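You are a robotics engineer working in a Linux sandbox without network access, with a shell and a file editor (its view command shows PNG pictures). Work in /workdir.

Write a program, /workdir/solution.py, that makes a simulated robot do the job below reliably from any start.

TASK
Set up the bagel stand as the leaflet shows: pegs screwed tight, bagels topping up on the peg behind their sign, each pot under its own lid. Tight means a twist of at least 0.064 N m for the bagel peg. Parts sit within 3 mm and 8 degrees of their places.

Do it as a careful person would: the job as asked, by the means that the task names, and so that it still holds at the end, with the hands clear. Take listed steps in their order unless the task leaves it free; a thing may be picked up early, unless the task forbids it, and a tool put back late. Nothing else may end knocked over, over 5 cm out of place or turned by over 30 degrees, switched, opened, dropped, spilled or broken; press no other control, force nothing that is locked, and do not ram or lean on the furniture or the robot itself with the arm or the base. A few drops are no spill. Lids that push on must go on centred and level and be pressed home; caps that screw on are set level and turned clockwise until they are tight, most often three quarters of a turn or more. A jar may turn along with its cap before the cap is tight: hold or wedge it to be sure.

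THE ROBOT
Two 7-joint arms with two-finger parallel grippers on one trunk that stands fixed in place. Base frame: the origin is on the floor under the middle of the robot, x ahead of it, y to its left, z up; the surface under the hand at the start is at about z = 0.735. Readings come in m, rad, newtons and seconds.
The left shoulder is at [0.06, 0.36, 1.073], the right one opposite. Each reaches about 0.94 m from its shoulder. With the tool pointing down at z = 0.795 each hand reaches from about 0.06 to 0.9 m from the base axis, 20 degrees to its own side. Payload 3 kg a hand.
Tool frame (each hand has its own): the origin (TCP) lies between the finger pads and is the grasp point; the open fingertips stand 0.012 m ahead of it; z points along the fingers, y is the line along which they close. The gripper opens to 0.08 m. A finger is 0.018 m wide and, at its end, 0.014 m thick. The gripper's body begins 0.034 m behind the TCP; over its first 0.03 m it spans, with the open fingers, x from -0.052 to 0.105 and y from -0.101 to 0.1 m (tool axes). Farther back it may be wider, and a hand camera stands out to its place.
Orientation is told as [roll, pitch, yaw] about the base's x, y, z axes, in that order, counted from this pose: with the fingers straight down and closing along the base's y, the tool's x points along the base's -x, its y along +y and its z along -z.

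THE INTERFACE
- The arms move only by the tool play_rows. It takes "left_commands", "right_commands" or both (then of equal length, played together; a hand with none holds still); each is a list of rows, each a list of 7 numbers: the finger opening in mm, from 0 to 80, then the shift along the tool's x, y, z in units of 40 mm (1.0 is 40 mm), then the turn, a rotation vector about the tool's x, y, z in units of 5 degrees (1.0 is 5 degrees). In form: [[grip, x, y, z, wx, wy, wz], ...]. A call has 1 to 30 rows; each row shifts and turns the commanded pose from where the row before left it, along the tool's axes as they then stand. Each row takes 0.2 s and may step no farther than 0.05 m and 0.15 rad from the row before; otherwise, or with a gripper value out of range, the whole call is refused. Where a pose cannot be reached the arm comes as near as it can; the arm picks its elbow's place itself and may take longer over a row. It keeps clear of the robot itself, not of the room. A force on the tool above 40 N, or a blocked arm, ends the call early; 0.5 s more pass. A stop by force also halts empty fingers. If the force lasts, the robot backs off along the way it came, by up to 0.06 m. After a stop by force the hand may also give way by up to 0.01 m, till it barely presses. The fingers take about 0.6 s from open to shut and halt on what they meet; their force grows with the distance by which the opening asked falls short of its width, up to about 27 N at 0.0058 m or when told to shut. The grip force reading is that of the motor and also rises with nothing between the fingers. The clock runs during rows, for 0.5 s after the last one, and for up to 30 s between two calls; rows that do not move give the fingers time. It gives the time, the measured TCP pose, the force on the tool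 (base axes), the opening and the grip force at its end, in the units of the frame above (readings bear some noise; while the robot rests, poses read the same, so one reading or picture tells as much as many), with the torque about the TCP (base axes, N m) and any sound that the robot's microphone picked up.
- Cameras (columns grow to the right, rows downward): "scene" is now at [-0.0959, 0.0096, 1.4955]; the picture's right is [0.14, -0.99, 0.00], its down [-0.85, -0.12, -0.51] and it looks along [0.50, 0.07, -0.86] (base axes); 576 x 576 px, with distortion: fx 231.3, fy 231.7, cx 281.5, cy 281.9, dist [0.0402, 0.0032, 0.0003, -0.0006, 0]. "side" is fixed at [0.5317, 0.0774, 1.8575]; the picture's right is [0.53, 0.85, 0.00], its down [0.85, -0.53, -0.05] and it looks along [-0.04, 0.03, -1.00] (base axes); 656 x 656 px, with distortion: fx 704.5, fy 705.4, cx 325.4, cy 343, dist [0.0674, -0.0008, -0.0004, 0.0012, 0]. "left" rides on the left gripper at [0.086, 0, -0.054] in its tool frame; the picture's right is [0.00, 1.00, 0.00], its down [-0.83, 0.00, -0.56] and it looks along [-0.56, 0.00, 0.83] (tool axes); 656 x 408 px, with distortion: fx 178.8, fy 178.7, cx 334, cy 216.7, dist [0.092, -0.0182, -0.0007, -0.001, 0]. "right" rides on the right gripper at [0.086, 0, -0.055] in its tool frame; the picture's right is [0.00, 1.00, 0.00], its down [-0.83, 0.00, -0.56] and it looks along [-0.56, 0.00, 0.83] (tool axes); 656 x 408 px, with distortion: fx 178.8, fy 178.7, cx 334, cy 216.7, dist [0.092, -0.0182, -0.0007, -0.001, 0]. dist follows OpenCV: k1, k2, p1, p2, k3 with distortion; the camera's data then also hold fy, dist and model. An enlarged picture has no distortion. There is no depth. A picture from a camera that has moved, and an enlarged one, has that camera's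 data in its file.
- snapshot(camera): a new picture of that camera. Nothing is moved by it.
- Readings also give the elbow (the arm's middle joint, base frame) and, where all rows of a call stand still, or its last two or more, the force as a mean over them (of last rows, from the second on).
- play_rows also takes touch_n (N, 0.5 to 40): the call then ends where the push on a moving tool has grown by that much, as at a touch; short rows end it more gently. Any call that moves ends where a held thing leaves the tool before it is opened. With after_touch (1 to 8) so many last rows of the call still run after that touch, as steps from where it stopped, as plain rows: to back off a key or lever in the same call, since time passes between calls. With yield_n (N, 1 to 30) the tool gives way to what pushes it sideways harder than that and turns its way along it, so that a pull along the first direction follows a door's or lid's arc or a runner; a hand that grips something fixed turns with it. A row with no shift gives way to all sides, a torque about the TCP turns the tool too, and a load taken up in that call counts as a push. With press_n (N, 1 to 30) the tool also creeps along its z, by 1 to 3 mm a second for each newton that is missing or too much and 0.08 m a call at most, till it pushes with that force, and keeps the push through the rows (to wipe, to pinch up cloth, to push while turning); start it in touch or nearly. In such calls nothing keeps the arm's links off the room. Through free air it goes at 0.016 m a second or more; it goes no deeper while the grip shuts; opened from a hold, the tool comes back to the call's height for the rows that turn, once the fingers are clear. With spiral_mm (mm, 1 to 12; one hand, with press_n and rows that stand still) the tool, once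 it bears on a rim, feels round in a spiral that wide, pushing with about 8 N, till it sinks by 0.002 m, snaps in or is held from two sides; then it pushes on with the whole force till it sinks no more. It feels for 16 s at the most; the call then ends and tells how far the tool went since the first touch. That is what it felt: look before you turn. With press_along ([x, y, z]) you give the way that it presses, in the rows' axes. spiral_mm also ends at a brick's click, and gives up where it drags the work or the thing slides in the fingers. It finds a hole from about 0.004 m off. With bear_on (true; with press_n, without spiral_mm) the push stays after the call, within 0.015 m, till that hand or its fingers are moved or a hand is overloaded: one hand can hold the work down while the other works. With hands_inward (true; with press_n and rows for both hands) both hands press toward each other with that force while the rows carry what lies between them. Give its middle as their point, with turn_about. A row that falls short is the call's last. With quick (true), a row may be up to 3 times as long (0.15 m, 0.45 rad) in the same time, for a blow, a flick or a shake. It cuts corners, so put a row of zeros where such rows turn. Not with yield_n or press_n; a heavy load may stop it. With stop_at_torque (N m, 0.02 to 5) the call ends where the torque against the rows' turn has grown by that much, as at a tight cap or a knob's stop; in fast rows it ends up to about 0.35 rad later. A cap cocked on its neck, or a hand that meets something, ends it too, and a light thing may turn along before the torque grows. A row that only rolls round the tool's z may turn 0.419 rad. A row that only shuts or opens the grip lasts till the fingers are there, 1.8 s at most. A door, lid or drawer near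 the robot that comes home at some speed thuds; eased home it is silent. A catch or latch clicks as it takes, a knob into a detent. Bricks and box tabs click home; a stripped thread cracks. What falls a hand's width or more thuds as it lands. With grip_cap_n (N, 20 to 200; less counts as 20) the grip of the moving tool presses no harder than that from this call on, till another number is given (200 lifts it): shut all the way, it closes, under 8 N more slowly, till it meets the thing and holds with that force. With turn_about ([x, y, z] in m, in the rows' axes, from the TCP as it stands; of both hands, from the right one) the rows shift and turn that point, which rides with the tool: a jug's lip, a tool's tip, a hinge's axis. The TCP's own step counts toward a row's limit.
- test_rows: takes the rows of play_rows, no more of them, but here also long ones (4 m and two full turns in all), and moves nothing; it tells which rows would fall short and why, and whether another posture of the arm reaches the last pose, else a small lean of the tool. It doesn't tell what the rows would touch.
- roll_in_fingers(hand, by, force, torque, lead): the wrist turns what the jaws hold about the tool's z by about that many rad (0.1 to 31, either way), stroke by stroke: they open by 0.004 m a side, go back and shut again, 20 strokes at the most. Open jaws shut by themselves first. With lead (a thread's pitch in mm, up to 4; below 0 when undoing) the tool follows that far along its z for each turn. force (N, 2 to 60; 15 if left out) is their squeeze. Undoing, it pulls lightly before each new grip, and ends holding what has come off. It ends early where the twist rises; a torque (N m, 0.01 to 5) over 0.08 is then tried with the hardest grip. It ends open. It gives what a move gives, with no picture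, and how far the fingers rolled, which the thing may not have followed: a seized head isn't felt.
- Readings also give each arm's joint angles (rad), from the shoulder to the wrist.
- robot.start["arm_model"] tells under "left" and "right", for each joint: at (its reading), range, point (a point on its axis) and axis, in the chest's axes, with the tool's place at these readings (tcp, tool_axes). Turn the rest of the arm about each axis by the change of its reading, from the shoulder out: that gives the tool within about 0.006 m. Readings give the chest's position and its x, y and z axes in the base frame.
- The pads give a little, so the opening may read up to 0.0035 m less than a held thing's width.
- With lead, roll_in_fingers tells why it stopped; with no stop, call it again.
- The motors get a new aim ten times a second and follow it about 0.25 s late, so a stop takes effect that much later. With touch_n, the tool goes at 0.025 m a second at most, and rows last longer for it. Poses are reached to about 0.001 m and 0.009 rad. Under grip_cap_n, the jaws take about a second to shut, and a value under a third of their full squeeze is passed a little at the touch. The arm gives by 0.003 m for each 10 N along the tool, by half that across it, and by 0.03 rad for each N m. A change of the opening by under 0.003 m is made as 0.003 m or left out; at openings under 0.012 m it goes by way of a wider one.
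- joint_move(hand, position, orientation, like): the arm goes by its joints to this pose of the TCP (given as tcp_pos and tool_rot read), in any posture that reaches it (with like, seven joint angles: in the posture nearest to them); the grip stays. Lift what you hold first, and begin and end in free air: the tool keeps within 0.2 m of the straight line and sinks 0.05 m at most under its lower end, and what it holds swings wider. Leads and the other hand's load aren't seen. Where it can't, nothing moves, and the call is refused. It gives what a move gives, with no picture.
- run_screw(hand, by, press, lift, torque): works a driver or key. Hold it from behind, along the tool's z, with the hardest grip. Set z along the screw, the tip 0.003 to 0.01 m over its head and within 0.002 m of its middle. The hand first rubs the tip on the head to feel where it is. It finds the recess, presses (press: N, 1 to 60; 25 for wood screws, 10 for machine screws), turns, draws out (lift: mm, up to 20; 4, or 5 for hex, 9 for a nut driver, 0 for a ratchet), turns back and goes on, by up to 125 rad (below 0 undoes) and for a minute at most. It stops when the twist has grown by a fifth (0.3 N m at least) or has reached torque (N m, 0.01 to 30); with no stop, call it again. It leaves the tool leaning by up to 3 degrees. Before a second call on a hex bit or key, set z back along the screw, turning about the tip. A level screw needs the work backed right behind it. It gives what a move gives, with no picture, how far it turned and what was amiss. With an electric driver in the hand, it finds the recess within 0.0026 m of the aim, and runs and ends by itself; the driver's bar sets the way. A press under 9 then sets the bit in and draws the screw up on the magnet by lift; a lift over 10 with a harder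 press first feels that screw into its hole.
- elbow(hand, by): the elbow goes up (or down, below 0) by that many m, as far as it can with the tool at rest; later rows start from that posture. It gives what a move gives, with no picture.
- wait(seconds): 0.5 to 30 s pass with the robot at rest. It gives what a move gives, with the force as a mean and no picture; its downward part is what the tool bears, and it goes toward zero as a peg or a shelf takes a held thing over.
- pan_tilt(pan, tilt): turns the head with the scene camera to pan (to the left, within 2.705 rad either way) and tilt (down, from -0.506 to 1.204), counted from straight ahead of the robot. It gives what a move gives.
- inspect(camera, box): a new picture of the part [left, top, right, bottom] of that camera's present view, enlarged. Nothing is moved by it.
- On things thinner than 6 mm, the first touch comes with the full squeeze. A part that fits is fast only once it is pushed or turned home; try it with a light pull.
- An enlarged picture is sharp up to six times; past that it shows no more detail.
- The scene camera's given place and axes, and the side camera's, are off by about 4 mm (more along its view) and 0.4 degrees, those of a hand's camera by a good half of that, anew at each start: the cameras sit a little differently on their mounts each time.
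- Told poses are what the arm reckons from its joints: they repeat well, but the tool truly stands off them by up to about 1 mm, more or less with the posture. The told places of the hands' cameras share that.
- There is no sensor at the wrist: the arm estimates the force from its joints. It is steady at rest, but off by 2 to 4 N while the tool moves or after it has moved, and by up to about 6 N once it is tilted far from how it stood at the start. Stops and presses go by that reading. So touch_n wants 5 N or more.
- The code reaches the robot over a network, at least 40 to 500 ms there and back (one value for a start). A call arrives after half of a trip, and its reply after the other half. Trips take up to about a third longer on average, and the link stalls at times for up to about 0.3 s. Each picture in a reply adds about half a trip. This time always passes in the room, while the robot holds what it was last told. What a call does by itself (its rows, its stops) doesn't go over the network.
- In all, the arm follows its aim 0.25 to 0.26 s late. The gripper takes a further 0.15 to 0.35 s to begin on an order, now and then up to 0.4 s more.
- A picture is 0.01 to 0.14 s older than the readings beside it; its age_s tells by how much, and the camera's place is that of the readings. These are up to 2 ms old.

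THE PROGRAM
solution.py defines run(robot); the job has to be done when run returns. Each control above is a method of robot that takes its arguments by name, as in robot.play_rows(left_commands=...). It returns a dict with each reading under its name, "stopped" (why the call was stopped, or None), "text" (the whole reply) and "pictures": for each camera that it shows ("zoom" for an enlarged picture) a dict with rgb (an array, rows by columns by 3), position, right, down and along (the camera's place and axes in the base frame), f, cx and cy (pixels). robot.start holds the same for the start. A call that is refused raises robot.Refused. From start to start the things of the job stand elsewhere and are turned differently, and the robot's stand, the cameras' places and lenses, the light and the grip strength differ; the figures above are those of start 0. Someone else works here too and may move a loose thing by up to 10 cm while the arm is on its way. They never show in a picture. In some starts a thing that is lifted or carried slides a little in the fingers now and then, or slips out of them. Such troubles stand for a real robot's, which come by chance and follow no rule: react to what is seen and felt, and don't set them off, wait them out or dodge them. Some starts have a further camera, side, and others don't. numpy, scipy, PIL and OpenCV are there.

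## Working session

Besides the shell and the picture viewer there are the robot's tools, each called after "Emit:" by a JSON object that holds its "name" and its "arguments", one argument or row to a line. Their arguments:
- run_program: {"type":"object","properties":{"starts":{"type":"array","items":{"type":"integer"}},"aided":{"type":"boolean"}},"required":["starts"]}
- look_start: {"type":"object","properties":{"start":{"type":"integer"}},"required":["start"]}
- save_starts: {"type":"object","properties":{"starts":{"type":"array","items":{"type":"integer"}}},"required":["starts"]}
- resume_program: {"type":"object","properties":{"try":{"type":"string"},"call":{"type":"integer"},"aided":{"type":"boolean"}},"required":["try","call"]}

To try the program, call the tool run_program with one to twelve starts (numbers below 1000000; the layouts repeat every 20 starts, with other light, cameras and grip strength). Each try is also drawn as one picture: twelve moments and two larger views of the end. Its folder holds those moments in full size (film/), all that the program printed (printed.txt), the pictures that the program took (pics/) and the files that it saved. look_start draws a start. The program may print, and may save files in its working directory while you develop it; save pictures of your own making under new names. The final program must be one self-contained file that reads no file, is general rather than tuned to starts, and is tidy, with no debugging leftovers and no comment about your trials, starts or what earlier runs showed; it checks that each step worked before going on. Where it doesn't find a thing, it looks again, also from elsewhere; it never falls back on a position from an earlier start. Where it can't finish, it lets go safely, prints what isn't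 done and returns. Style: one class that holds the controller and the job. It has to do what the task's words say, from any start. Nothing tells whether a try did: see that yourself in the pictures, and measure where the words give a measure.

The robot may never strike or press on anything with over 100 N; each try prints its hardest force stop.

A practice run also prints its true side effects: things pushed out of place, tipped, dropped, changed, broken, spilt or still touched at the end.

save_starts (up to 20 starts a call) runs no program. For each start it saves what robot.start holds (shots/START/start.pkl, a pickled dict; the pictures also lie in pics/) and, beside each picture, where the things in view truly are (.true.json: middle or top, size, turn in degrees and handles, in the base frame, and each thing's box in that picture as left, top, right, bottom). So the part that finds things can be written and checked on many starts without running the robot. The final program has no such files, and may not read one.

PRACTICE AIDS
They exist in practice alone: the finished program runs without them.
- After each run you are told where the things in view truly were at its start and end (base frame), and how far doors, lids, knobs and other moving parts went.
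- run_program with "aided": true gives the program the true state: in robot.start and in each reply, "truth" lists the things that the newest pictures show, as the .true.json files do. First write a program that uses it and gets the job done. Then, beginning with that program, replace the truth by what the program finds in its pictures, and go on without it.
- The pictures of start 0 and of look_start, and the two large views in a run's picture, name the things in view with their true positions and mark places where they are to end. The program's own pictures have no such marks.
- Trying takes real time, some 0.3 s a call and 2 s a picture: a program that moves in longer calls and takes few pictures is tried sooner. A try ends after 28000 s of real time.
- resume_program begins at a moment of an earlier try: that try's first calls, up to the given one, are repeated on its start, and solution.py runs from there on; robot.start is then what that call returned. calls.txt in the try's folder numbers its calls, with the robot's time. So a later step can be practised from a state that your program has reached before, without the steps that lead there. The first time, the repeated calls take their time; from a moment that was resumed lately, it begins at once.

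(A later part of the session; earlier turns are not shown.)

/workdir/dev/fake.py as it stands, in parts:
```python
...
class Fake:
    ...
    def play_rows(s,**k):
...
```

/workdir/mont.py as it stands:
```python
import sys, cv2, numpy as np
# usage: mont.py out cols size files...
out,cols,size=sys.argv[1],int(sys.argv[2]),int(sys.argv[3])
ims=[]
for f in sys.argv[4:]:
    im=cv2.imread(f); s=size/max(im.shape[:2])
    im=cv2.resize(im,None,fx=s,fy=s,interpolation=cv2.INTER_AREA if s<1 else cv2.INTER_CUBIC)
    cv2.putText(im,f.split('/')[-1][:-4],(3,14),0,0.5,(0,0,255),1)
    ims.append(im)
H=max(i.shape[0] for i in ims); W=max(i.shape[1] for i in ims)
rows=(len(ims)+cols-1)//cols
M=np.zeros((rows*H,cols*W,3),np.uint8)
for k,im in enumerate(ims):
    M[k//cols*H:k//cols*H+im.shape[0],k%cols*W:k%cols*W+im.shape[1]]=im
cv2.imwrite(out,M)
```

```bash
cd /workdir; sed -n 295,330p dev/job.py; cat dev/geo.py dev/arm.py; cat dev/dbg.py dev/x2.py
```

```text
        strayed = []
        for thing in self.loose():
            if thing.pose is None:
                strayed.append(thing)
                continue
            match, sight = match_of(view, thing, self.things(thing))
            if sight > 0.6 and (thing.rough or match < 0.5) and not self.locate([view], thing, 0.02):
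                strayed.append(thing)
        for thing in strayed:
            self.locate([view], thing, None if thing.pose is None else 0.13)

    def measure_board(self, view, near):
        trial = new_thing("board", "board", self.board.pose)
        share = fit_edges([view], trial, self.around(self.board), [2 * MM, 2 * MM, 0.7 * MM],
                          [0.1 * DEG, 0.1 * DEG, 0.6 * DEG], 3 * MM, near)
        self.note("board", float(share), (trial.pose[:3, 3] - self.board.pose[:3, 3]) / MM, (yaw_of(trial.pose) - yaw_of(self.board.pose)) / DEG)
        if share < 0.6:
            raise RuntimeError("the board is not where it was")
        self.board.pose = upright(np.r_[trial.pose[:2, 3], TABLE], yaw_of(trial.pose))
        return trial.pose

    def measure_load(self, view):
        """Finds how the held thing sits in the fingers."""
        thing = self.load.thing
        thing.pose = view.tool @ inverse(self.load.grasp)
        before = thing.pose
        for reach in (6 * MM, 2 * MM):
            share = fit_edges([view], thing, self.around(thing), [2 * MM] * 3, [2 * DEG] * 3, reach)
        match = match_of(view, thing, self.things(thing))[0]
        self.note("load", float(share), float(match), (thing.pose[:3, 3] - before[:3, 3]) @ view.tool[:3, :3] / MM, spin_of(thing.pose[:3, :3] @ before[:3, :3].T) @ view.tool[:3, :3] / DEG)
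        if share < 0.4:
            raise RuntimeError(f"the {thing.kind} does not sit in the fingers as it should")
        self.load.grasp = inverse(thing.pose) @ view.tool

    # ------------------------------------------------------------ planning

"""Sets up the bagel stand: pegs, bagels, signs, pots and lids, in the leaflet's order."""
from types import SimpleNamespace as Record

import cv2
import numpy as np
from scipy.spatial import ConvexHull, cKDTree
from scipy.spatial.transform import Rotation

MM = 0.001
DEG = np.pi / 180
UP = np.array([0.0, 0.0, 1.0])
DOWN = np.diag([-1.0, 1.0, -1.0])  # the tool's axes at zero roll, pitch and yaw
TABLE = 0.735


# ---------------------------------------------------------------- poses

def spin(vector):
    return Rotation.from_rotvec(vector).as_matrix()


def spin_of(matrix):
    return Rotation.from_matrix(matrix).as_rotvec()


def frame(turn=np.eye(3), origin=(0, 0, 0)):
    pose = np.eye(4)
    pose[:3, :3], pose[:3, 3] = turn, origin
    return pose


def inverse(pose):
    return frame(pose[:3, :3].T, -pose[:3, :3].T @ pose[:3, 3])


def apply(pose, points):
    return np.asarray(points) @ pose[:3, :3].T + pose[:3, 3]


def shifted(pose, by):
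    return frame(pose[:3, :3], pose[:3, 3] + by)


def upright(origin, yaw=0.0):
    return frame(spin(yaw * UP), origin)


def tool_pose(origin, yaw, tilt=0.0):
    """Fingers down, closing along a level line; a tilt above zero lifts the camera's side."""
    return frame(spin(yaw * UP) @ DOWN @ spin([0, tilt, 0]), origin)


def yaw_of(pose):
    return np.arctan2(-pose[0, 1], pose[1, 1])


def wrap(angle):
    return (angle + np.pi) % (2 * np.pi) - np.pi


def length(vectors):
    return np.linalg.norm(vectors, axis=-1)


def unit(vectors):
    return vectors / np.maximum(length(vectors), 1e-12)[..., None]


# ---------------------------------------------------------------- shapes of the things

def make_shape(profile, colours, core=None, grain=3.0):
    """A body whose profile (mm) is swept round the z axis, or round a flat rectangle of half sides core."""
    points, paints = [np.array(profile[0], float)], []
    for index, (a, b) in enumerate(zip(profile, profile[1:])):
        count = int(np.ceil(length(np.subtract(b, a)) / grain))
        points += list(np.linspace(a, b, count + 1)[1:])
        paints += [colours.get(index, 0)] * count
    radius, height = np.array(points).T
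    if core is None:
        angle = np.arange(48) * np.pi / 24
        outline = radius[:, None, None] * np.stack([np.cos(angle), np.sin(angle)], -1)
    else:
        corners = np.array([[1, -1], [1, 1], [-1, 1], [-1, -1], [1, -1]], float)
        sides = 2 * (np.array(core) + radius.max())
        ring = np.vstack([np.linspace(corners[i], corners[i + 1], int(sides[(i + 1) % 2] / grain) + 1,
                                      endpoint=False) for i in range(4)])
        outline = (radius[:, None, None] + core) * ring
    rings = np.dstack([outline, np.broadcast_to(height[:, None], outline.shape[:2])]) * MM
    ahead = np.roll(rings, -1, 1)
    areas = np.cross(ahead[1:] - rings[:-1], rings[1:] - ahead[:-1]) / 2
    number = np.arange(areas[..., 0].size).reshape(areas.shape[:2])
    starts = np.vstack([rings[1:-1].reshape(-1, 3), rings[:-1].reshape(-1, 3)])
    ends = np.vstack([ahead[1:-1].reshape(-1, 3), rings[1:].reshape(-1, 3)])
    pairs = np.vstack([np.stack([number[:-1], number[1:]], -1).reshape(-1, 2),
                       np.stack([np.roll(number, 1, 1), number], -1).reshape(-1, 2)])
    normals = unit(areas.reshape(-1, 3))
    raster = np.zeros((int(height.max() * 4) + 80, int(radius.max() * 4) + 40), np.uint8)
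    cv2.fillPoly(raster, [np.round(np.array(profile) * 4 + [0, 40]).astype(np.int32)], 1)
    field = cv2.distanceTransform(1 - raster, cv2.DIST_L2, 5) - cv2.distanceTransform(raster, cv2.DIST_L2, 5)
    vertices = rings.reshape(-1, 3)
    spread = np.unique(np.round(vertices / (max(grain, 4) * MM)), axis=0, return_index=True)[1]
    sizes = length(areas).ravel()
    chunks = [rings[radius > radius.max() / 2].reshape(-1, 3), rings[radius <= radius.max() / 2].reshape(-1, 3)]
    return Record(core=core, height=height.max() * MM, field=field * MM / 4,
                  cloud=vertices[spread], hull=vertices[ConvexHull(vertices).vertices],
                  chunks=[chunk[ConvexHull(chunk).vertices] for chunk in chunks],
                  faces=(rings[:-1] + rings[1:] + ahead[:-1] + ahead[1:]).reshape(-1, 3) / 4,
                  normals=normals, paints=np.repeat(paints, rings.shape[1]),
                  spots=np.searchsorted(np.cumsum(sizes), sizes.sum() * (np.arange(409) + 0.5) / 409),
                  edges=(starts + ends) / 2, runs=unit(ends - starts), pairs=pairs,
                  sharp=(normals[pairs[:, 0]] * normals[pairs[:, 1]]).sum(1) < 0.3)


def distance_to(thing, points):
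    """Signed distance from points to a thing's surface; true up to 10 mm."""
    shape, local = thing.shape, apply(inverse(thing.pose), points) / MM
    if shape.core is None:
        radius = np.hypot(local[..., 0], local[..., 1])
    else:
        radius = (np.abs(local[..., :2]) - shape.core).max(-1)
    rows = np.clip(local[..., 2] * 4 + 40.5, 0, shape.field.shape[0] - 1).astype(int)
    columns = np.clip(radius * 4 + 0.5, 0, shape.field.shape[1] - 1).astype(int)
    return shape.field[rows, columns]


def make_slab(half_x, half_y, height, bevel, grain):
    r = half_y
    profile = [(0, 0), (r - bevel, 0), (r, bevel), (r, height - bevel), (r - bevel, height), (0, height)]
    return make_shape(profile, {}, (half_x - half_y, 0), grain)


SHAPES = {
    "peg": make_shape([(0, 0), (20, 0), (20, 11.5), (18.5, 13), (6.5, 13), (6.5, 91.5), (3.5, 96), (0, 96)], {}),
    "bagel": make_shape([(19.4 + 10.3 * np.sin(a) * (1 + np.cos(a) ** 2 / 12), 10 - 10 * np.cos(a) * (1 + np.sin(a) ** 2 / 12))
                         for a in np.arange(26) * np.pi / 12], {}),
    "sign": make_slab(25, 5, 34, 0.5, 2),
    "pot": make_shape([(0, 0), (22.5, 0), (24, 1.5), (24, 33), (23, 34), (20.5, 34), (20.5, 22), (0, 22)],
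                      {5: 2, 6: 1}),
    "lid": make_shape([(0, 0), (18, 0), (20, 4), (20, 6), (25, 6), (25, 9), (15, 11.5), (6.5, 12), (7.5, 24),
                       (5, 27), (0, 27)], {}),
    "board": make_slab(150, 100, 24, 0.5, 6),
    "tray": make_slab(130, 130, 7, 0.5, 8),
    "leaflet": make_slab(212, 150, 2, 0.2, 10),
}


# ---------------------------------------------------------------- the arms

SIDES = {"left": 1, "right": -1}
SHOULDERS = {hand: np.array([0.06, 0.36 * side, 1.073]) for hand, side in SIDES.items()}
REST = {"left": tool_pose([0.3, 0.68, 1.15], 0), "right": tool_pose([0.3, -0.58, 1.15], 0)}


def wrist_of(hand, tool):
    """The wrist joint's middle, from the shoulder."""
    axis = tool[:3, 2]
    flange = tool[:3, 3] - 0.207 * axis - SHOULDERS[hand]
    return flange - 0.088 * unit(flange - (flange @ axis) * axis)


def bearing(offset):
    return np.arctan2(offset[1], offset[0])


def twist_of(hand, tool):
    """How far the hand is turned from the middle of its last joint's range."""
    return wrap(yaw_of(tool) - bearing(wrist_of(hand, tool)) + SIDES[hand] * 45 * DEG)


def in_reach(hand, tool):
    wrist = wrist_of(hand, tool)
    return length(wrist[:2]) > 0.19 and length(wrist) < 0.703 and abs(twist_of(hand, tool)) < 152 * DEG


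def swing(hand, start, goal):
    """Poses from start to goal, a row apart, that go round the shoulder and keep the wrist in its range."""
    ends = [pose[:3, 3] - SHOULDERS[hand] for pose in (start, goal)]
    polar = np.array([(length(end[:2]), bearing(end), end[2]) for end in ends])
    turn = np.diff([twist_of(hand, pose) + bearing(wrist_of(hand, pose)) for pose in (start, goal)])[0]
    rest = spin_of(start[:3, :3].T @ spin(-turn * UP) @ goal[:3, :3])
    way = length((polar[1] - polar[0]) * [1, polar[:, 0].max(), 1])
    shares = np.linspace(0, 1, int(max(way / 0.04, np.hypot(turn, length(rest)) / 0.13)) + 2)
    return [frame(spin(share * turn * UP) @ start[:3, :3] @ spin(share * rest),
                  SHOULDERS[hand] + [radius * np.cos(angle), radius * np.sin(angle), height])
            for share, (radius, angle, height) in zip(shares, polar[0] + shares[:, None] * (polar[1] - polar[0]))]


def make_rows(start, poses, opening, pace=0.048, turn_pace=0.145):
    rows = []
    for goal in poses:
        turn, way = spin_of(start[:3, :3].T @ goal[:3, :3]), goal[:3, 3] - start[:3, 3]
        count = int(max(length(way) / pace, length(turn) / turn_pace)) + 1
        for index in range(count):
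            shift = way @ start[:3, :3] @ spin(turn * index / count) / count
            rows.append(np.r_[opening / MM, shift / 0.04, turn / count / (5 * DEG)].tolist())
        start = goal
    return rows


def clearance(hand, tool, pieces, points, floor):
    """The least distance, up to 30 mm, of the hand and its wrist from these points and from the floor."""
    local = apply(inverse(tool), points)
    close = local[(np.abs(local[:, :2] - [0.025, 0]) < [0.115, 0.135]).all(1) & (local[:, 2] < 0.13)]
    body = apply(tool, np.vstack([piece.corners for piece in pieces[6:11]]))
    return min(distance_to_pieces(pieces, close).min(initial=0.03), body[:, 2].min() - floor,
               length(points - SHOULDERS[hand] - wrist_of(hand, tool)).min(initial=1) - 0.075)


import pickle as _pk, time as _tm
class Debug(BagelStand):
    n = 0
    def __init__(self, robot):
        self.f = open("log.txt", "w"); self.looks = {}
        super().__init__(robot)
    def log(self, *a):
        print(self.n, "t=%.0f" % self.state.get("time", 0), *[np.round(x, 4) if isinstance(x, (np.ndarray, float)) else x for x in a], file=self.f, flush=True)
    note = log
    def call(self, control, **k):
        self.n += 1
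        r = super().call(control, **k)
        if r.get("stopped") or r.get("sound"): self.log(control, "STOPPED", r.get("stopped"), r.get("sound"))
        self.reply = r
        return r
    def look(self, name, point, radius):
        v = super().look(name, point, radius)
        self.looks[self.n] = dict(name=name, pose=v.pose, tool=v.tool, width=self.state.get(name + "_gripper_width"), table=self.cameras[name].table,
            things=[(t.kind, t.colour, t.flavour, t.placed, None if t.pose is None else t.pose.copy()) for t in (self.leaflet, self.board, self.tray, *self.parts)], truth=self.reply.get("truth"))
        self.dump()
        return v
    def dump(self):
        _pk.dump(dict(looks=self.looks, table=None if self.table is None else self.table.corners, bare=self.bare, mounts={k: c.mount for k, c in self.cameras.items()}, tones={k: c.table for k, c in self.cameras.items()},
            things=[(t.kind, t.colour, t.flavour, t.placed, t.pose) for t in (self.leaflet, self.board, self.tray, *self.parts)], truth=self.robot.start.get("truth")), open("looks.pkl", "wb"))
def run(robot):
    j = Debug(robot)
    j.survey()
    for h in ("left", "right"):
        j.calibrate(h)
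    st = j.steps()
    for i in ORDER:
        try:
            j.do_step(st[i])
        except RuntimeError as e:
            j.log("TROUBLE", e); print(e); break
    j.dump()
ORDER = [0, 1, 3, 4, 6, 9, 12, 13, 15, 16, 17, 18]
```

```bash
cd /workdir; cat dev/vis.py dev/find.py; cat dev/t.py
```

```text
STUDS = np.array([[-100, 57, 24], [0, 57, 24], [100, 57, 24]]) * MM
SLOTS = np.array([[-100, -5, 24], [0, -5, 24], [100, -5, 24]]) * MM
WELLS = np.array([[-50, -60, 24], [50, -60, 24]]) * MM


def make_rims():
    """Points on the rims of the board's slots and wells, and the way that each rim runs (anticlockwise)."""
    corners = np.array([[1, -1, 0], [1, 1, 0], [-1, 1, 0], [-1, -1, 0], [1, -1, 0]]) * [25.75, 5.75, 0] * MM
    slot = np.vstack([np.linspace(a, b, 24 if i % 2 else 12)[2:-2] for i, (a, b) in enumerate(zip(corners, corners[1:]))])
    slot_runs = np.vstack([[unit(b - a)] * (20 if i % 2 else 8) for i, (a, b) in enumerate(zip(corners, corners[1:]))])
    angle = np.arange(48) * np.pi / 24
    well = np.stack([np.cos(angle), np.sin(angle), 0 * angle], -1)
    return (np.vstack([c + slot for c in SLOTS] + [c + 24.8 * MM * well for c in WELLS]),
            np.vstack([slot_runs] * 3 + [np.cross(UP, well)] * 2))


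RIMS, RIM_RUNS = make_rims()


def convex(corners):
    return Record(corners=corners, planes=np.unique(ConvexHull(corners).equations.round(6), axis=0))


def hand_pieces(opening):
    """The hand as convex pieces in the tool's frame: six of the fingers, then five of the body."""
    def piece(*layers):
        return convex(np.array([(x, y, -h) for h, xs, ys in layers for x in xs for y in ys]) * MM)

    pieces = []
    for side in (-1, 1):
        def span(inner, outer):
            return side * (opening / MM / 2 + inner), side * (opening / MM / 2 + outer)
        pieces += [piece((-12, (-7, 7), span(0, 14.5)), (-9, (-9, 9), span(0, 14.5)), (6.5, (-9, 9), span(0, 14.5))),
                   piece((6.5, (-9, 9), span(7, 15)), (24, (-10.5, 10.5), span(16, 27))),
                   piece((23, (-10.5, 10.5), span(10, 27)), (35, (-10.5, 10.5), span(10, 27)))]
    return pieces + [
        piece((34, (-14, 14), (-96, 96)), (48, (-20, 20), (-102, 102)), (100, (-24, 24), (-102, 102))),
        piece((44, (-53, -27), (-21, 21)), (85, (-53, -27), (-21, 21))),
        piece((52, (97,), (-15, 15)), (62, (75,), (-15, 15)), (72, (111,), (-15, 15)), (86, (92,), (-15, 15))),
        piece((70, (82,), (-8, 8)), (81, (87,), (-8, 8)), (90, (28,), (-8, 8)), (101, (32,), (-8, 8))),
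        piece((95, (-33, 33), (-33, 33)), (108, (-48, 48), (-90, 90)), (145, (-48, 48), (-90, 90)),
              (290, (-50, 50), (-50, 50)))]


def distance_to_pieces(pieces, points):
    """A lower bound of the distance from points to the nearest of some convex pieces."""
    return np.min([(points @ p.planes[:, :3].T + p.planes[:, 3]).max(-1) for p in pieces], axis=0)


# ---------------------------------------------------------------- pictures

def project(view, points):
    local = apply(inverse(view.pose), points)
    return view.centre + view.focal * local[..., :2] / np.maximum(local[..., 2:], 0.005)


def on_level(view, pixels, height):
    rays = np.concatenate([(pixels - view.centre) / view.focal, np.ones_like(pixels[..., :1])], -1) @ view.pose[:3, :3].T
    return view.pose[:3, 3] + rays * (height - view.pose[2, 3]) / np.minimum(rays[..., 2:], -1e-3)


def in_picture(view, pixels, margin=0):
    return ((pixels >= margin) & (pixels <= np.array(view.image.shape[1::-1]) - 1 - margin)).all(-1)


def sample(image, pixels):
    grid = np.asarray(pixels, np.float32).reshape(-1, pixels.shape[-2], 2)
    values = cv2.remap(image, grid, None, cv2.INTER_LINEAR, borderMode=cv2.BORDER_CONSTANT)
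    return values.reshape(pixels.shape[:-1] + image.shape[2:])


def hidden(view, points, thing, others):
    """Which points the thing itself, other things or the fingers hide from the camera."""
    steps = np.arange(2, 150, 2.0)[:, None] * MM
    rays = points[:, None] + steps * unit(view.pose[:3, 3] - points)[:, None]
    blocked = (distance_to(thing, rays) < -0.6 * MM).any(1)
    for other in others:
        if other is not thing:
            blocked |= (distance_to(other, rays) < (-0.6 if other.kind == "board" else 1.2) * MM).any(1)
    if view.fingers:
        blocked |= (distance_to_pieces(view.fingers, apply(inverse(view.tool), rays)) < 1.2 * MM).any(1)
    return blocked


def visible_edges(view, thing, others):
    """Points on a thing's outline and creases (own frame), their directions, and which are dark on their left."""
    shape = thing.shape
    eye = apply(inverse(thing.pose), view.pose[:3, 3])
    facing = (((eye - shape.faces) * shape.normals).sum(1) > 0)[shape.pairs]
    chosen = (facing[:, 0] != facing[:, 1]) | (facing.all(1) & shape.sharp)
    if thing.kind == "bagel":
        chosen &= length(shape.edges[:, :2]) > 20 * MM
    points, runs = shape.edges[chosen], (shape.runs * np.where(facing[:, :1], 1, -1))[chosen]
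    rim = np.full(len(points), thing.kind == "bagel")
    if thing.kind == "board":
        points, runs, rim = np.vstack([points, RIMS]), np.vstack([runs, RIM_RUNS]), np.r_[rim, [True] * len(RIMS)]
    placed = apply(thing.pose, points)
    seen = in_picture(view, project(view, placed), 4)
    seen[seen] = ~hidden(view, placed[seen], thing, others)
    return points[seen], runs[seen], rim[seen]


def without_seeds(view, image):
    size = int(view.focal * 1.5 * MM / (view.pose[2, 3] - TABLE)) * 2 + 3
    return cv2.morphologyEx(image, cv2.MORPH_CLOSE, cv2.getStructuringElement(cv2.MORPH_ELLIPSE, (size, size)))


def edge_image(view, thing):
    """The picture in which a thing's edges show best: for a bagel, how much more red than blue there is."""
    if thing.kind != "bagel":
        return view.image
    return np.dstack([without_seeds(view, view.image[..., 0] - view.image[..., 2])] * 3)


def edge_offsets(view, image, points, runs, rim, reach):
    """How far off each point the picture's edge lies (m, across the sight), and how that varies with the point."""
    eye = view.pose[:3, 3]
    pixels = project(view, points)
    along = unit(project(view, points + 0.1 * MM * runs) - pixels)
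    across = np.stack([-along[:, 1], along[:, 0]], -1)
    slope = np.stack([((project(view, points + 0.1 * MM * axis) - pixels) * across).sum(1) for axis in np.eye(3)], -1)
    scale = np.maximum(length(slope) / (0.1 * MM), 1.0)
    width = np.maximum(reach * scale, 2.0)
    count = int(min(np.ceil(1.5 * width.max()), 60)) + 1
    steps = np.arange(-count, count + 1.0)
    line = pixels[:, None] + steps[:, None] * across[:, None]
    profile = sum(sample(image, line + k * along[:, None]) for k in (-1.5, 0, 1.5)) / 3
    change = profile[:, 2:] - profile[:, :-2]
    strength = np.where(rim[:, None], np.maximum(change.sum(-1), 0) / 3 ** 0.5, length(change))
    strength *= in_picture(view, line[:, 1:-1], 3)
    before, here, after = strength[:, :-2], strength[:, 1:-1], strength[:, 2:]
    merit = np.sqrt(here) * ((here > before) & (here >= after)) * np.exp(-0.5 * (steps[2:-2] / width[:, None]) ** 2)
    best = (np.arange(len(points)), merit.argmax(1))
    bend = np.minimum(before[best] - 2 * here[best] + after[best], -1e-6)
    offset = steps[2:-2][best[1]] + np.clip((before[best] - after[best]) / (2 * bend), -0.5, 0.5)
    trust = np.clip(here[best] / 0.12 - 0.2, 0, 1) * (merit[best] > 0)
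    return offset / scale, unit(slope), trust, scale


def fit_edges(views, thing, others, shift, turn, reach=4 * MM, near=None, mount=None):
    """Moves a thing till its edges lie on those in the pictures; returns the share of them that do.

    shift and turn are the doubts about its pose along and about the base's axes. Edges close to the point
    near count most. With mount, the doubts about the camera's place on the hand, that is corrected too.
    """
    doubts = np.r_[shift, turn, mount if mount is not None else []] + 1e-7
    moved, share = np.zeros(len(doubts)), 0.0
    images = [edge_image(view, thing) for view in views]
    for stage, span in enumerate(np.r_[np.geomspace(reach, 0.5 * MM, 7), 0.5 * MM]):
        middle = apply(thing.pose, thing.shape.height / 2 * UP)
        if stage % 3 == 0:
            edges = [visible_edges(view, thing, others) for view in views]
        slopes, offsets, weights, grains = [], [], [], []
        for view, image, (points, runs, rim) in zip(views, images, edges):
            if not len(points):
                continue
            points, runs = apply(thing.pose, points), runs @ thing.pose[:3, :3].T
            offset, normal, trust, scale = edge_offsets(view, image, points, runs, rim, span)
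            slope = [normal, np.cross(points - middle, normal)]
            if mount is not None:
                slope += [-normal @ view.tool[:3, :3], -np.cross(points - view.pose[:3, 3], normal) @ view.tool[:3, :3]]
            grain = 0.15 * MM + 0.5 / scale
            closeness = 1.0 if near is None else 1 / (1 + (length(points - near) / 0.06) ** 2)
            slopes.append(np.hstack(slope))
            offsets.append(offset)
            weights.append(trust * closeness / (4 * grain ** 2))
            grains.append(grain)
        if sum(map(len, offsets)) < 12:
            return 0.0
        slopes, offsets, weights, grains = map(np.concatenate, (slopes, offsets, weights, grains))
        step = np.zeros(len(doubts))
        for _ in range(6):
            robust = weights / (1 + ((offsets - slopes @ step) / (grains + span / 3)) ** 2) ** 2
            step = np.linalg.solve(slopes.T * robust @ slopes + np.diag(doubts ** -2),
                                   slopes.T * robust @ offsets - moved / doubts ** 2)
        moved += step
        thing.pose = frame(spin(step[3:6]), middle + step[:3]) @ shifted(thing.pose, -middle)
        if mount is not None:
            for view in views:
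                local = inverse(view.tool) @ view.pose
                view.pose = view.tool @ frame(spin(step[9:]) @ local[:3, :3], local[:3, 3] + step[6:9])
        share = np.mean((np.abs(offsets - slopes @ step) < 1.5 * grains) & (weights > 0))
    return share


# ---------------------------------------------------------------- finding things by their colours

# Against the table's colour: log red / green, log blue / green, log brightness; then the spread of each.
COLOURS = {
    "table": [(0, 0, -0.1, 0.035, 0.04, 0.35)],
    "blue": [(-0.1, 0.42, -0.3, 0.1, 0.1, 0.4)],
    "green": [(-0.17, -0.26, -0.35, 0.06, 0.11, 0.35)],
    "blue spread": [(0.35, -0.16, -0.45, 0.06, 0.08, 0.2)],
    "green spread": [(-0.02, -0.43, -0.3, 0.04, 0.07, 0.2)],
    "sesame": [(0.15, -0.02, 0.1, 0.035, 0.04, 0.3)],
    "poppy": [(0.07, 0.1, -1.05, 0.05, 0.07, 0.28)],
    "onion": [(0.68, -0.5, -0.45, 0.08, 0.16, 0.28)],
    "dough": [(0.38, -0.28, -0.15, 0.07, 0.08, 0.3), (0.55, -0.36, -0.3, 0.1, 0.06, 0.25)],
    "beech": [(0.3, -0.16, -0.05, 0.045, 0.055, 0.25)],
    "board": [(0.42, -0.04, -0.6, 0.06, 0.05, 0.2)],
    "tray": [(0.13, 0.12, 0.25, 0.035, 0.04, 0.2), (0.42, -0.3, -0.15, 0.1, 0.07, 0.25)],
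    "leaflet": [(0.13, 0.06, 0.1, 0.035, 0.04, 0.2)],
}
FIXTURES = ("leaflet", "board", "tray")


def tones(image):
    return np.dstack([image[..., 0] - image[..., 1], image[..., 2] - image[..., 1], image.mean(-1)])


def likeness(view, colour):
    """For each pixel, from 0 to 1, how far it has this colour."""
    if colour not in view.maps:
        models = np.array(COLOURS[colour], np.float32)
        apart = np.min([(((view.tones - model[:3]) / model[3:]) ** 2).sum(-1) for model in models], axis=0)
        view.maps[colour] = 1 / (1 + (apart / 7) ** 3)
    return view.maps[colour]


def cover(view, clouds):
    """The pixels that the convex hulls of these clouds of points take up."""
    mask = np.zeros(view.image.shape[:2], np.uint8)
    for cloud in clouds:
        ahead = cloud[apply(inverse(view.pose), cloud)[:, 2] > 0.01]
        if len(ahead) > 2:
            cv2.fillConvexPoly(mask, cv2.convexHull(np.round(project(view, ahead)).astype(np.int32)), 1)
    return mask > 0


def evidence_for(view, thing, others):
    """For each pixel and each paint of the thing, from -1 to 1, how far it speaks for the thing."""
    body = likeness(view, thing.colour)
    if thing.kind == "bagel":
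        body = without_seeds(view, body)
    spread = likeness(view, thing.colour + " spread") if thing.kind == "pot" else body
    evidence = 2 * np.dstack([body, np.maximum(spread, body / 2), np.maximum(spread, body)]) - 1
    if thing.kind in FIXTURES:
        evidence = np.maximum(evidence, -0.2 - 0.8 * likeness(view, "table")[..., None])
        evidence[~cover(view, [view.table])] *= 0.4
    clouds = [apply(other.pose, chunk) for other in others if other.kind not in ("board", "tray")
              for chunk in other.shape.chunks]
    clouds += [apply(view.tool, piece.corners) for piece in view.fingers]
    evidence[cover(view, clouds)] = -0.1
    return evidence


def agreement(view, shape, evidence, turn, origins):
    """The evidence summed over a shape's outline at each of these origins, and the size of that outline."""
    points = origins[:, None] + shape.faces[shape.spots] @ turn.T
    weights = np.maximum((unit(view.pose[:3, 3] - points) * (shape.normals[shape.spots] @ turn.T)).sum(-1), 0)
    values = sample(evidence, project(view, points))[:, np.arange(len(shape.spots)), shape.paints[shape.spots]]
    return (weights * values).sum(1), weights.sum(1)


def best_match(view, thing, evidence, turns, spots, step):
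    """The thing's likeliest pose, resting in one of these ways on one of these spots, and its match up to 1."""
    shape, best = thing.shape, Record(total=0.0)
    size = view.focal * np.ptp(shape.hull, axis=0).max() / np.median(length(spots - view.pose[:3, 3]))
    nearby = cv2.blur((evidence[..., 0] > 0).astype(np.float32), (int(size / 2) + 1,) * 2)
    promise = sample(nearby, project(view, spots + shape.height / 3 * UP)[:, None])[:, 0]
    spots = spots[np.argsort(-promise)[:min((promise > 0.1).sum(), 600)]]

    def consider(turn, origins):
        totals, sizes = agreement(view, shape, evidence, turn, origins)
        if totals.max() > best.total:
            i = totals.argmax()
            best.total, best.match, best.pose = totals[i], totals[i] / sizes[i], frame(turn, origins[i])

    for turn in turns if len(spots) else ():
        hull = shape.hull @ turn.T
        consider(turn, spots - np.r_[(hull.min(0) + hull.max(0))[:2] / 2, hull[:, 2].min()])
    if best.total == 0:
        return None, 0.0
    around = np.array([(x, y, 0) for x in range(-2, 3) for y in range(-2, 3)])
    for scale in (1 / 2, 1 / 4, 1 / 8):
        pose = best.pose
        for yaw in np.arange(-2, 3) * 10 * DEG * scale if len(turns) > 1 else [0]:
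            consider(spin(yaw * UP) @ pose[:3, :3], pose[:3, 3] + around * step * scale)
    return best.pose, best.match


def match_of(view, thing, others):
    """How well the colours show the thing where it is thought to be (up to 1), and the share of it in sight."""
    evidence = evidence_for(view, thing, others)
    in_sight = np.ones_like(evidence) * (evidence != np.float32(-0.1))
    (total, size), (seen, _) = (np.ravel(agreement(view, thing.shape, values, thing.pose[:3, :3], thing.pose[None, :3, 3]))
                                for values in (evidence * in_sight, in_sight))
    return total / max(seen, 1e-6), seen / size


def commonest_tone(views, points):
    """The tone that most of these points have."""
    found = []
    for view in views:
        pixels = project(view, points)
        found.append(sample(tones(view.image), pixels[None])[0][in_picture(view, pixels, 2)])
    found = np.vstack(found)
    found = found[::len(found) // 800 + 1]
    alike = length((found[:, None] - found) * [1, 1, 0.15]) < 0.04
    return np.median(found[alike[alike.sum(1).argmax()]], axis=0)


def topping_of(view, bagel, others):
    """A bagel's flavour by its flakes or seeds; "plain" for its underside, None where too little of it shows."""
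    around, across = np.meshgrid(np.arange(0, 360, 3) * DEG, np.arange(-45, 46, 7.5) * DEG)
    radius = 20 + 10 * np.sin(across)
    points = apply(bagel.pose, np.dstack([radius * np.cos(around), radius * np.sin(around), 10 + 10 * np.cos(across)]) * MM)
    pixels = project(view, points)
    seen = in_picture(view, pixels, 2) & ~hidden(view, points.reshape(-1, 3), bagel, others).reshape(around.shape)
    seen &= np.roll(seen, 3, 1)
    if seen.mean() < 0.3:
        return None
    found = sample(view.tones, pixels)
    red, blue, light = (found - np.roll(found, 3, 1))[seen].T
    if np.mean(found[seen][:, 0] > 0.55) > 0.1:
        return "onion"
    if np.mean((blue - red) * light) > 0.62 * np.var(light):
        return "sesame"
    return "poppy"
import sys, json, pickle, glob, re, time
sys.path.insert(0,'/workdir/dev')
for _f in ('geo','vis','find'): exec(open(f'/workdir/dev/{_f}.py').read())
np.set_printoptions(precision=3,suppress=True,linewidth=200)
def tablecol(v):
    F=tones(v.image).reshape(-1,3); g=F[(F[:,0]<-0.04)&(F[:,1]<-0.04)&(F[:,1]>-0.3)]
    return np.median(g,0)
def mkview(f,tool=None,opening=None):
    c=json.load(open(f.replace('.png','.json')))
    rgb=cv2.imread(f)[...,::-1].copy()
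    if 'dist' in c:
        K=np.array([[c['f'],0,c['cx']],[0,c['fy'],c['cy']],[0,0,1]]); K2=K.copy(); K2[1,1]=c['f']
        rgb=cv2.undistort(rgb,K,np.array(c['dist'],float),None,K2)
    Rm=Rotation.from_matrix(np.array([c['right'],c['down'],c['along']]).T).as_matrix()
    v=Record(rgb=rgb,image=np.log(cv2.GaussianBlur(rgb.astype(np.float32),(0,0),0.8)+12),pose=frame(Rm,c['position']),focal=c['f'],centre=np.array([c['cx'],c['cy']]),fingers=[],tool=np.eye(4),maps={})
    v.tones=tones(v.image)-tablecol(v)
    if tool is not None: v.tool=tool; v.fingers=hand_pieces(opening)[:7]
    return v
def thing(kind,pose,colour=None): return Record(kind=kind,shape=SHAPES[kind],pose=pose,colour=colour)
def draw(v,things,others=(),scale=1):
    im=cv2.resize(v.rgb,None,fx=scale,fy=scale,interpolation=cv2.INTER_CUBIC)
    for t in things:
        p,r,rim=visible_edges(v,t,others)
        for u in project(v,apply(t.pose,p)):
            cv2.circle(im,tuple(np.round(((u+0.5)*scale-0.5)*8).astype(int)),5,(255,0,255),-1,cv2.LINE_AA,3)
    return im
def save(f,im): cv2.imwrite(f,np.ascontiguousarray(im[...,::-1]))
NOM=frame(Rotation.from_matrix(np.array([[0,1,0],[-0.8263,0,-0.5633],[-0.5633,0,0.8263]]).T).as_matrix(),[0.0857,0,-0.0546])
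def handview(f,opening):
    v=mkview(f); v.tool=v.pose@inverse(NOM); v.fingers=hand_pieces(opening)[:7]; return v
def truth_things(tr):
    out=[]
    for t in tr:
        n=t['name']; k='board' if 'board' in n else 'bagel' if n.endswith('bagel') else 'sign' if 'sign' in n else 'lid' if 'lid' in n else 'pot' if 'pot' in n else None
        if k is None: continue
        th=thing(k,upright(t['centre'][:2]+[t['foot_top_z'][0]],t['yaw']*DEG+(np.pi/2 if k=='board' else 0)),n.split()[0]); th.name=n; out.append(th)
    return out
def tile(ims,cols):
    H=max(i.shape[0] for i in ims); W=max(i.shape[1] for i in ims); rows=(len(ims)+cols-1)//cols
    M=np.zeros((rows*H,cols*W,3),np.uint8)
    for k,im in enumerate(ims): M[k//cols*H:k//cols*H+im.shape[0],k%cols*W:k%cols*W+im.shape[1]]=im
    return M
def load_run(run):
    D=pickle.load(open(run+'/looks.pkl','rb')); files=sorted(glob.glob(run+'/pics/*_zoom.png'),key=lambda f:int(f.split('/')[-1].split('_')[0]))
    D['files']=dict(zip(sorted(D['looks']),files)); return D
def mkthings(L):
    out=[]
    for k,c,fl,pl,p in L:
        t=thing(k,p,c); t.flavour=fl; t.placed=pl
        if p is not None: out.append(t)
    return out
def run_view(D,n,final_mount=False):
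    L=D['looks'][n]; v=mkview(D['files'][n]); v.pose=L['pose']; v.tool=L['tool']; v.name=L['name']
    if final_mount: v.pose=v.tool@D['mounts'][v.name]
    v.fingers=hand_pieces(L['width'])[:7] if L['width'] is not None else []
    v.tones=tones(v.image)-D['tones'][v.name]; v.table=D['table'][:len(D['table'])//2]+UP; return v
def after(D,n):
    ns=[k for k in sorted(D['looks']) if k>n]
    return mkthings(D['looks'][ns[0]]['things'] if ns else D['things'])
```

```bash
cd /workdir; ls runs/008_start107 runs/008_start107/film; tail -6 runs/008_start107/calls.txt | cut -c1-400; tail -5 runs/008_start103/calls.txt | cut -c1-400; tail -20 runs/008_start107/printed.txt | cut -c1-300
```

```text
runs/008_start107:
calls.txt
film
film.png
log.txt
looks.pkl
pics
printed.txt
solution.py

runs/008_start107/film:
00_0s.png
01_12s.png
02_23s.png
03_36s.png
04_51s.png
05_62s.png
06_67s.png
07_134s.png
08_177s.png
09_253s.png
10_290s.png
11_313s.png
66 305.6 s inspect
67 308.4 s play_rows
68 308.7 s inspect
69 310.6 s play_rows
70 312.1 s play_rows
71 313.1 s play_rows
64 201.0 s play_rows
65 201.1 s inspect
66 203.2 s play_rows
67 204.4 s play_rows
68 205.3 s play_rows
the fingers do not hold the bagel
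```

```bash
cd /workdir; python mont.py v/a.png 2 700 runs/008_start107/film/11_313s.png $(ls runs/008_start103/film/11_*) ; ls runs/008_start107/pics | tail -5; ls runs/008_start103/pics | tail -8
```

```text
079_zoom.png
083_zoom.json
083_zoom.png
086_zoom.json
086_zoom.png
065_zoom.json
065_zoom.png
077_zoom.json
077_zoom.png
079_zoom.json
079_zoom.png
081_zoom.json
081_zoom.png
```

View /workdir/v/a.png

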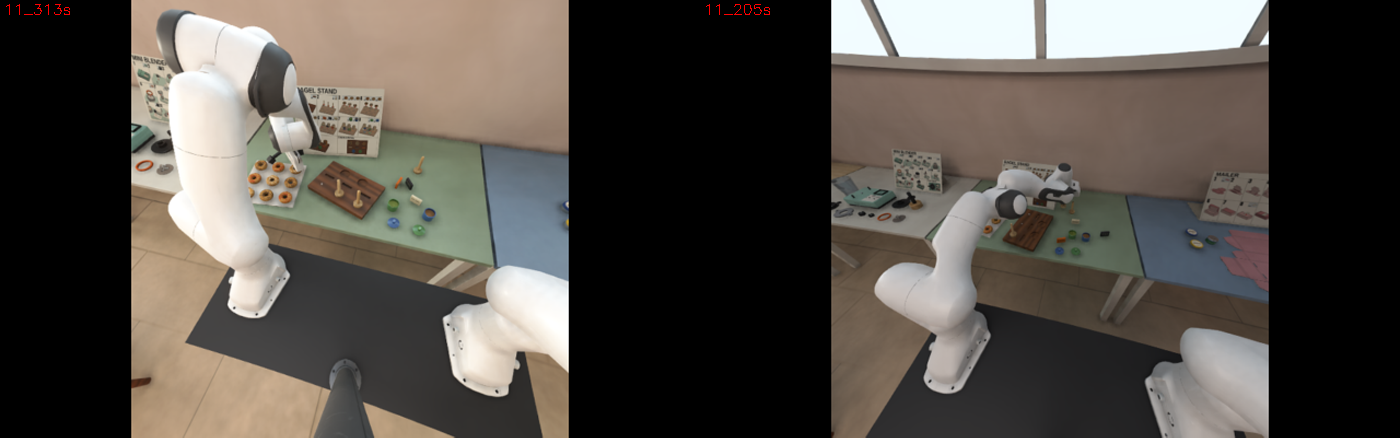

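```bash
cd /workdir; cat > dev/e1.py <<'EOF'
def run(robot):
    s = robot.start
    def show(tag, r):
        print(tag, r["time"], r["left_tcp_pos"], r["left_gripper_width"], r["left_gripper_force"], r["left_force"], r.get("stopped"), r.get("sound"))
    show("start", s)
    print([k for k in s], list(s["pictures"]))
    robot.snapshot(camera="left")["pictures"]["left"]["rgb"]
    g = 56 if s["left_gripper_width"] > 0.04 else 0
    for i in range(3):
        r = robot.play_rows(left_commands=[[g, 0, 0, -0.25, 0, 0, 0]]); show("up", r)
    print(r["text"][-300:])
    robot.snapshot(camera="left")["pictures"]["left"]["rgb"]
    try:
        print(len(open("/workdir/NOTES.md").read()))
    except Exception as e: print(e)
EOF
cp dev/e1.py solution.py
```

```text
(no output)
```

Emit:
{"name": "resume_program", "arguments": {
  "try": "008_start107",
  "call": 70
}}

```text
start 107: the program ran to its end; ended at 316 s after 5 calls; force stops 0; side effects: none; picture: runs/009_start107/film.png
truly, at the start (base frame, m): bagel board middle [0.505, 0.17, 0.751], turned 69.0 degrees; sesame bagel middle [0.46, 0.517, 0.752], turned -84.0 degrees; sesame bagel middle [0.363, 0.595, 0.752], turned -14.0 degrees; sesame bagel middle [0.557, 0.44, 0.752], turned 56.0 degrees; sesame sign middle [0.513, -0.146, 0.752], turned 65.0 degrees; poppy bagel middle [0.538, 0.615, 0.752], turned -59.0 degrees; poppy bagel middle [0.373, 0.507, 0.752], turned 11.0 degrees; poppy bagel middle [0.47, 0.43, 0.752], turned 81.0 degrees; poppy sign middle [0.601, -0.108, 0.752], turned 31.0 degrees; onion bagel middle [0.383, 0.42, 0.752], turned -34.0 degrees; onion bagel middle [0.45, 0.605, 0.752], turned 36.0 degrees; onion bagel middle [0.548, 0.527, 0.752], turned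 106.0 degrees; onion sign middle [0.595, -0.061, 0.752], turned 160.0 degrees; blue spread pot middle [0.449, -0.204, 0.752], turned -85.0 degrees; blue pot lid middle [0.379, -0.067, 0.748], turned -63.0 degrees; green spread pot middle [0.46, -0.052, 0.752], turned -88.0 degrees
truly, at the end (base frame, m): bagel board middle [0.507, 0.17, 0.751], turned 69.0 degrees; sesame bagel middle [0.46, 0.517, 0.752], turned -84.0 degrees; sesame bagel middle [0.363, 0.595, 0.752], turned -14.0 degrees; sesame bagel middle [0.556, 0.44, 0.752], turned 60.0 degrees; sesame sign middle [0.513, -0.146, 0.752], turned 65.0 degrees; poppy bagel middle [0.538, 0.615, 0.752], turned -59.0 degrees; poppy bagel middle [0.373, 0.507, 0.752], turned 11.0 degrees; poppy bagel middle [0.47, 0.43, 0.752], turned 81.0 degrees; poppy sign middle [0.601, -0.108, 0.752], turned 31.0 degrees; onion bagel middle [0.383, 0.42, 0.752], turned -34.0 degrees; onion bagel middle [0.45, 0.605, 0.752], turned 36.0 degrees; onion bagel middle [0.548, 0.527, 0.752], turned 106.0 degrees; onion sign middle [0.595, -0.061, 0.752], turned 160.0 degrees; blue spread pot middle [0.449, -0.204, 0.752], turned -85.0 degrees; blue pot lid middle [0.379, -0.067, 0.748], turned -63.0 degrees; green spread pot middle [0.46, -0.052, 0.752], turned -88.0 degrees
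start 312.1 [0.5559, 0.4398, 0.7591] 0.0568 3.9 [-0.3, -1.0, 0.5] None None
['stopped', 'text', 'time', 'left_tcp_pos', 'left_tool_rot', 'left_force', 'left_mean force', 'left_torque', 'left_gripper_width', 'left_gripper_force', 'left_joint angles', 'left_elbow', 'right_tcp_pos', 'right_tool_rot', 'right_force', 'right_mean force', 'right_torque', 'right_gripper_width', 'right_gripper_force', 'right_joint angles', 'right_elbow', "left joints allow a turn about the tool's z of", 'chest position', 'chest axes', 'head pan, tilt', 'pictures', 'arm_model'] []
up 313.5 [0.5562, 0.4401, 0.7686] 0.0568 3.2 [0.3, 0.8, -1.3] None None
up 314.8 [0.556, 0.4399, 0.7785] 0.056 0.1 [-0.1, 0.3, -1.3] stopped in row 1 (left hand): the held thing left the tool; the commanded pose is now the measured one None
up 315.8 [0.5557, 0.4398, 0.7878] 0.056 0.1 [-0.3, -0.2, -1.2] None None
oint angles: [-0.161, -0.846, -0.436, 2.531, -0.328, 1.415, -0.41]
right_elbow: [-0.13, -0.3641, 1.3382]
left joints allow a turn about the tool's z of: [3.491, -3.84]
chest position: [0.0002, 0.0, 1.0731]
chest axes: [[1.0, 0.0, 0.0], [0.0, 1.0, 0.0], [0.0, 0.0, 1.0]]
head pan, tilt: [0.255, 0.998]
1288
```

Emit:
{"name": "resume_program", "arguments": {
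  "try": "008_start103",
  "call": 67
}}

```text
start 103: the program ran to its end; ended at 208 s after 5 calls; force stops 0; side effects: bs post0 is still touched; picture: runs/010_start103/film.png
truly, at the start (base frame, m): bagel board middle [0.632, 0.279, 0.751], turned -12.0 degrees; sesame bagel middle [0.666, 0.598, 0.752], turned -101.0 degrees; sesame bagel middle [0.596, 0.701, 0.752], turned -31.0 degrees; sesame bagel middle [0.736, 0.495, 0.752], turned 39.0 degrees; sesame sign middle [0.74, 0.003, 0.752], turned -82.0 degrees; poppy bagel middle [0.769, 0.667, 0.752], turned -76.0 degrees; poppy bagel middle [0.58, 0.615, 0.752], turned -6.0 degrees; poppy bagel middle [0.649, 0.511, 0.752], turned 64.0 degrees; poppy sign middle [0.67, -0.175, 0.752], turned -72.0 degrees; onion bagel middle [0.563, 0.528, 0.752], turned -51.0 degrees; onion bagel middle [0.683, 0.684, 0.752], turned 19.0 degrees; onion bagel middle [0.752, 0.581, 0.752], turned 89.0 degrees; onion sign middle [0.57, 0.072, 0.752], turned -70.0 degrees; blue spread pot middle [0.62, -0.067, 0.752], turned -85.0 degrees; blue pot lid middle [0.5, 0.071, 0.748], turned -86.0 degrees; green spread pot middle [0.624, 0.013, 0.752], turned -87.0 degrees
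truly, at the end (base frame, m): bagel board middle [0.631, 0.279, 0.751], turned -12.0 degrees; sesame bagel middle [0.666, 0.598, 0.752], turned -101.0 degrees; sesame bagel middle [0.596, 0.701, 0.752], turned -31.0 degrees; sesame bagel middle [0.736, 0.495, 0.752], turned 39.0 degrees; sesame sign middle [0.74, 0.003, 0.752], turned -82.0 degrees; poppy bagel middle [0.769, 0.667, 0.752], turned -76.0 degrees; poppy bagel middle [0.58, 0.615, 0.752], turned -6.0 degrees; poppy bagel middle [0.649, 0.511, 0.752], turned 64.0 degrees; poppy sign middle [0.67, -0.175, 0.752], turned -72.0 degrees; onion bagel middle [0.563, 0.528, 0.752], turned -51.0 degrees; onion bagel middle [0.683, 0.684, 0.752], turned 19.0 degrees; onion bagel middle [0.752, 0.581, 0.752], turned 89.0 degrees; onion sign middle [0.57, 0.072, 0.752], turned -70.0 degrees; blue spread pot middle [0.62, -0.067, 0.752], turned -85.0 degrees; blue pot lid middle [0.5, 0.071, 0.748], turned -86.0 degrees; green spread pot middle [0.624, 0.013, 0.752], turned -87.0 degrees
start 204.4 [0.8673, 0.0996, 0.8199] 0.012 41.1 [1.2, 0.9, -0.4] None None
['stopped', 'text', 'time', 'left_tcp_pos', 'left_tool_rot', 'left_force', 'left_mean force', 'left_torque', 'left_gripper_width', 'left_gripper_force', 'left_joint angles', 'left_elbow', 'right_tcp_pos', 'right_tool_rot', 'right_force', 'right_mean force', 'right_torque', 'right_gripper_width', 'right_gripper_force', 'right_joint angles', 'right_elbow', "left joints allow a turn about the tool's z of", 'chest position', 'chest axes', 'head pan, tilt', 'pictures', 'arm_model'] []
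up 205.5 [0.863, 0.1005, 0.8289] 0.012 40.9 [1.5, 0.7, -2.3] None None
up 206.6 [0.8594, 0.1001, 0.8376] 0.012 40.9 [1.1, 1.0, -1.1] None None
up 207.6 [0.8554, 0.1005, 0.8469] 0.0114 40.9 [0.2, -0.1, -1.8] None None
ngles: [-0.045, -0.881, -0.513, 2.517, -0.391, 1.45, -0.342]
right_elbow: [-0.14, -0.3909, 1.33]
left joints allow a turn about the tool's z of: [1.222, -5.061]
chest position: [0.0, 0.0001, 1.0732]
chest axes: [[1.0, 0.0, 0.0001], [0.0, 1.0, 0.0], [-0.0001, 0.0, 1.0]]
head pan, tilt: [0.211, 0.716]
1288
```

```bash
cd /workdir; ls runs/009_start107/pics runs/010_start103/pics; python mont.py v/a.png 2 700 runs/009_start107/pics/*left.png runs/010_start103/pics/*left.png
```

```text
runs/009_start107/pics:
090_left.json
090_left.png
094_left.json
094_left.png

runs/010_start103/pics:
086_left.json
086_left.png
090_left.json
090_left.png
```

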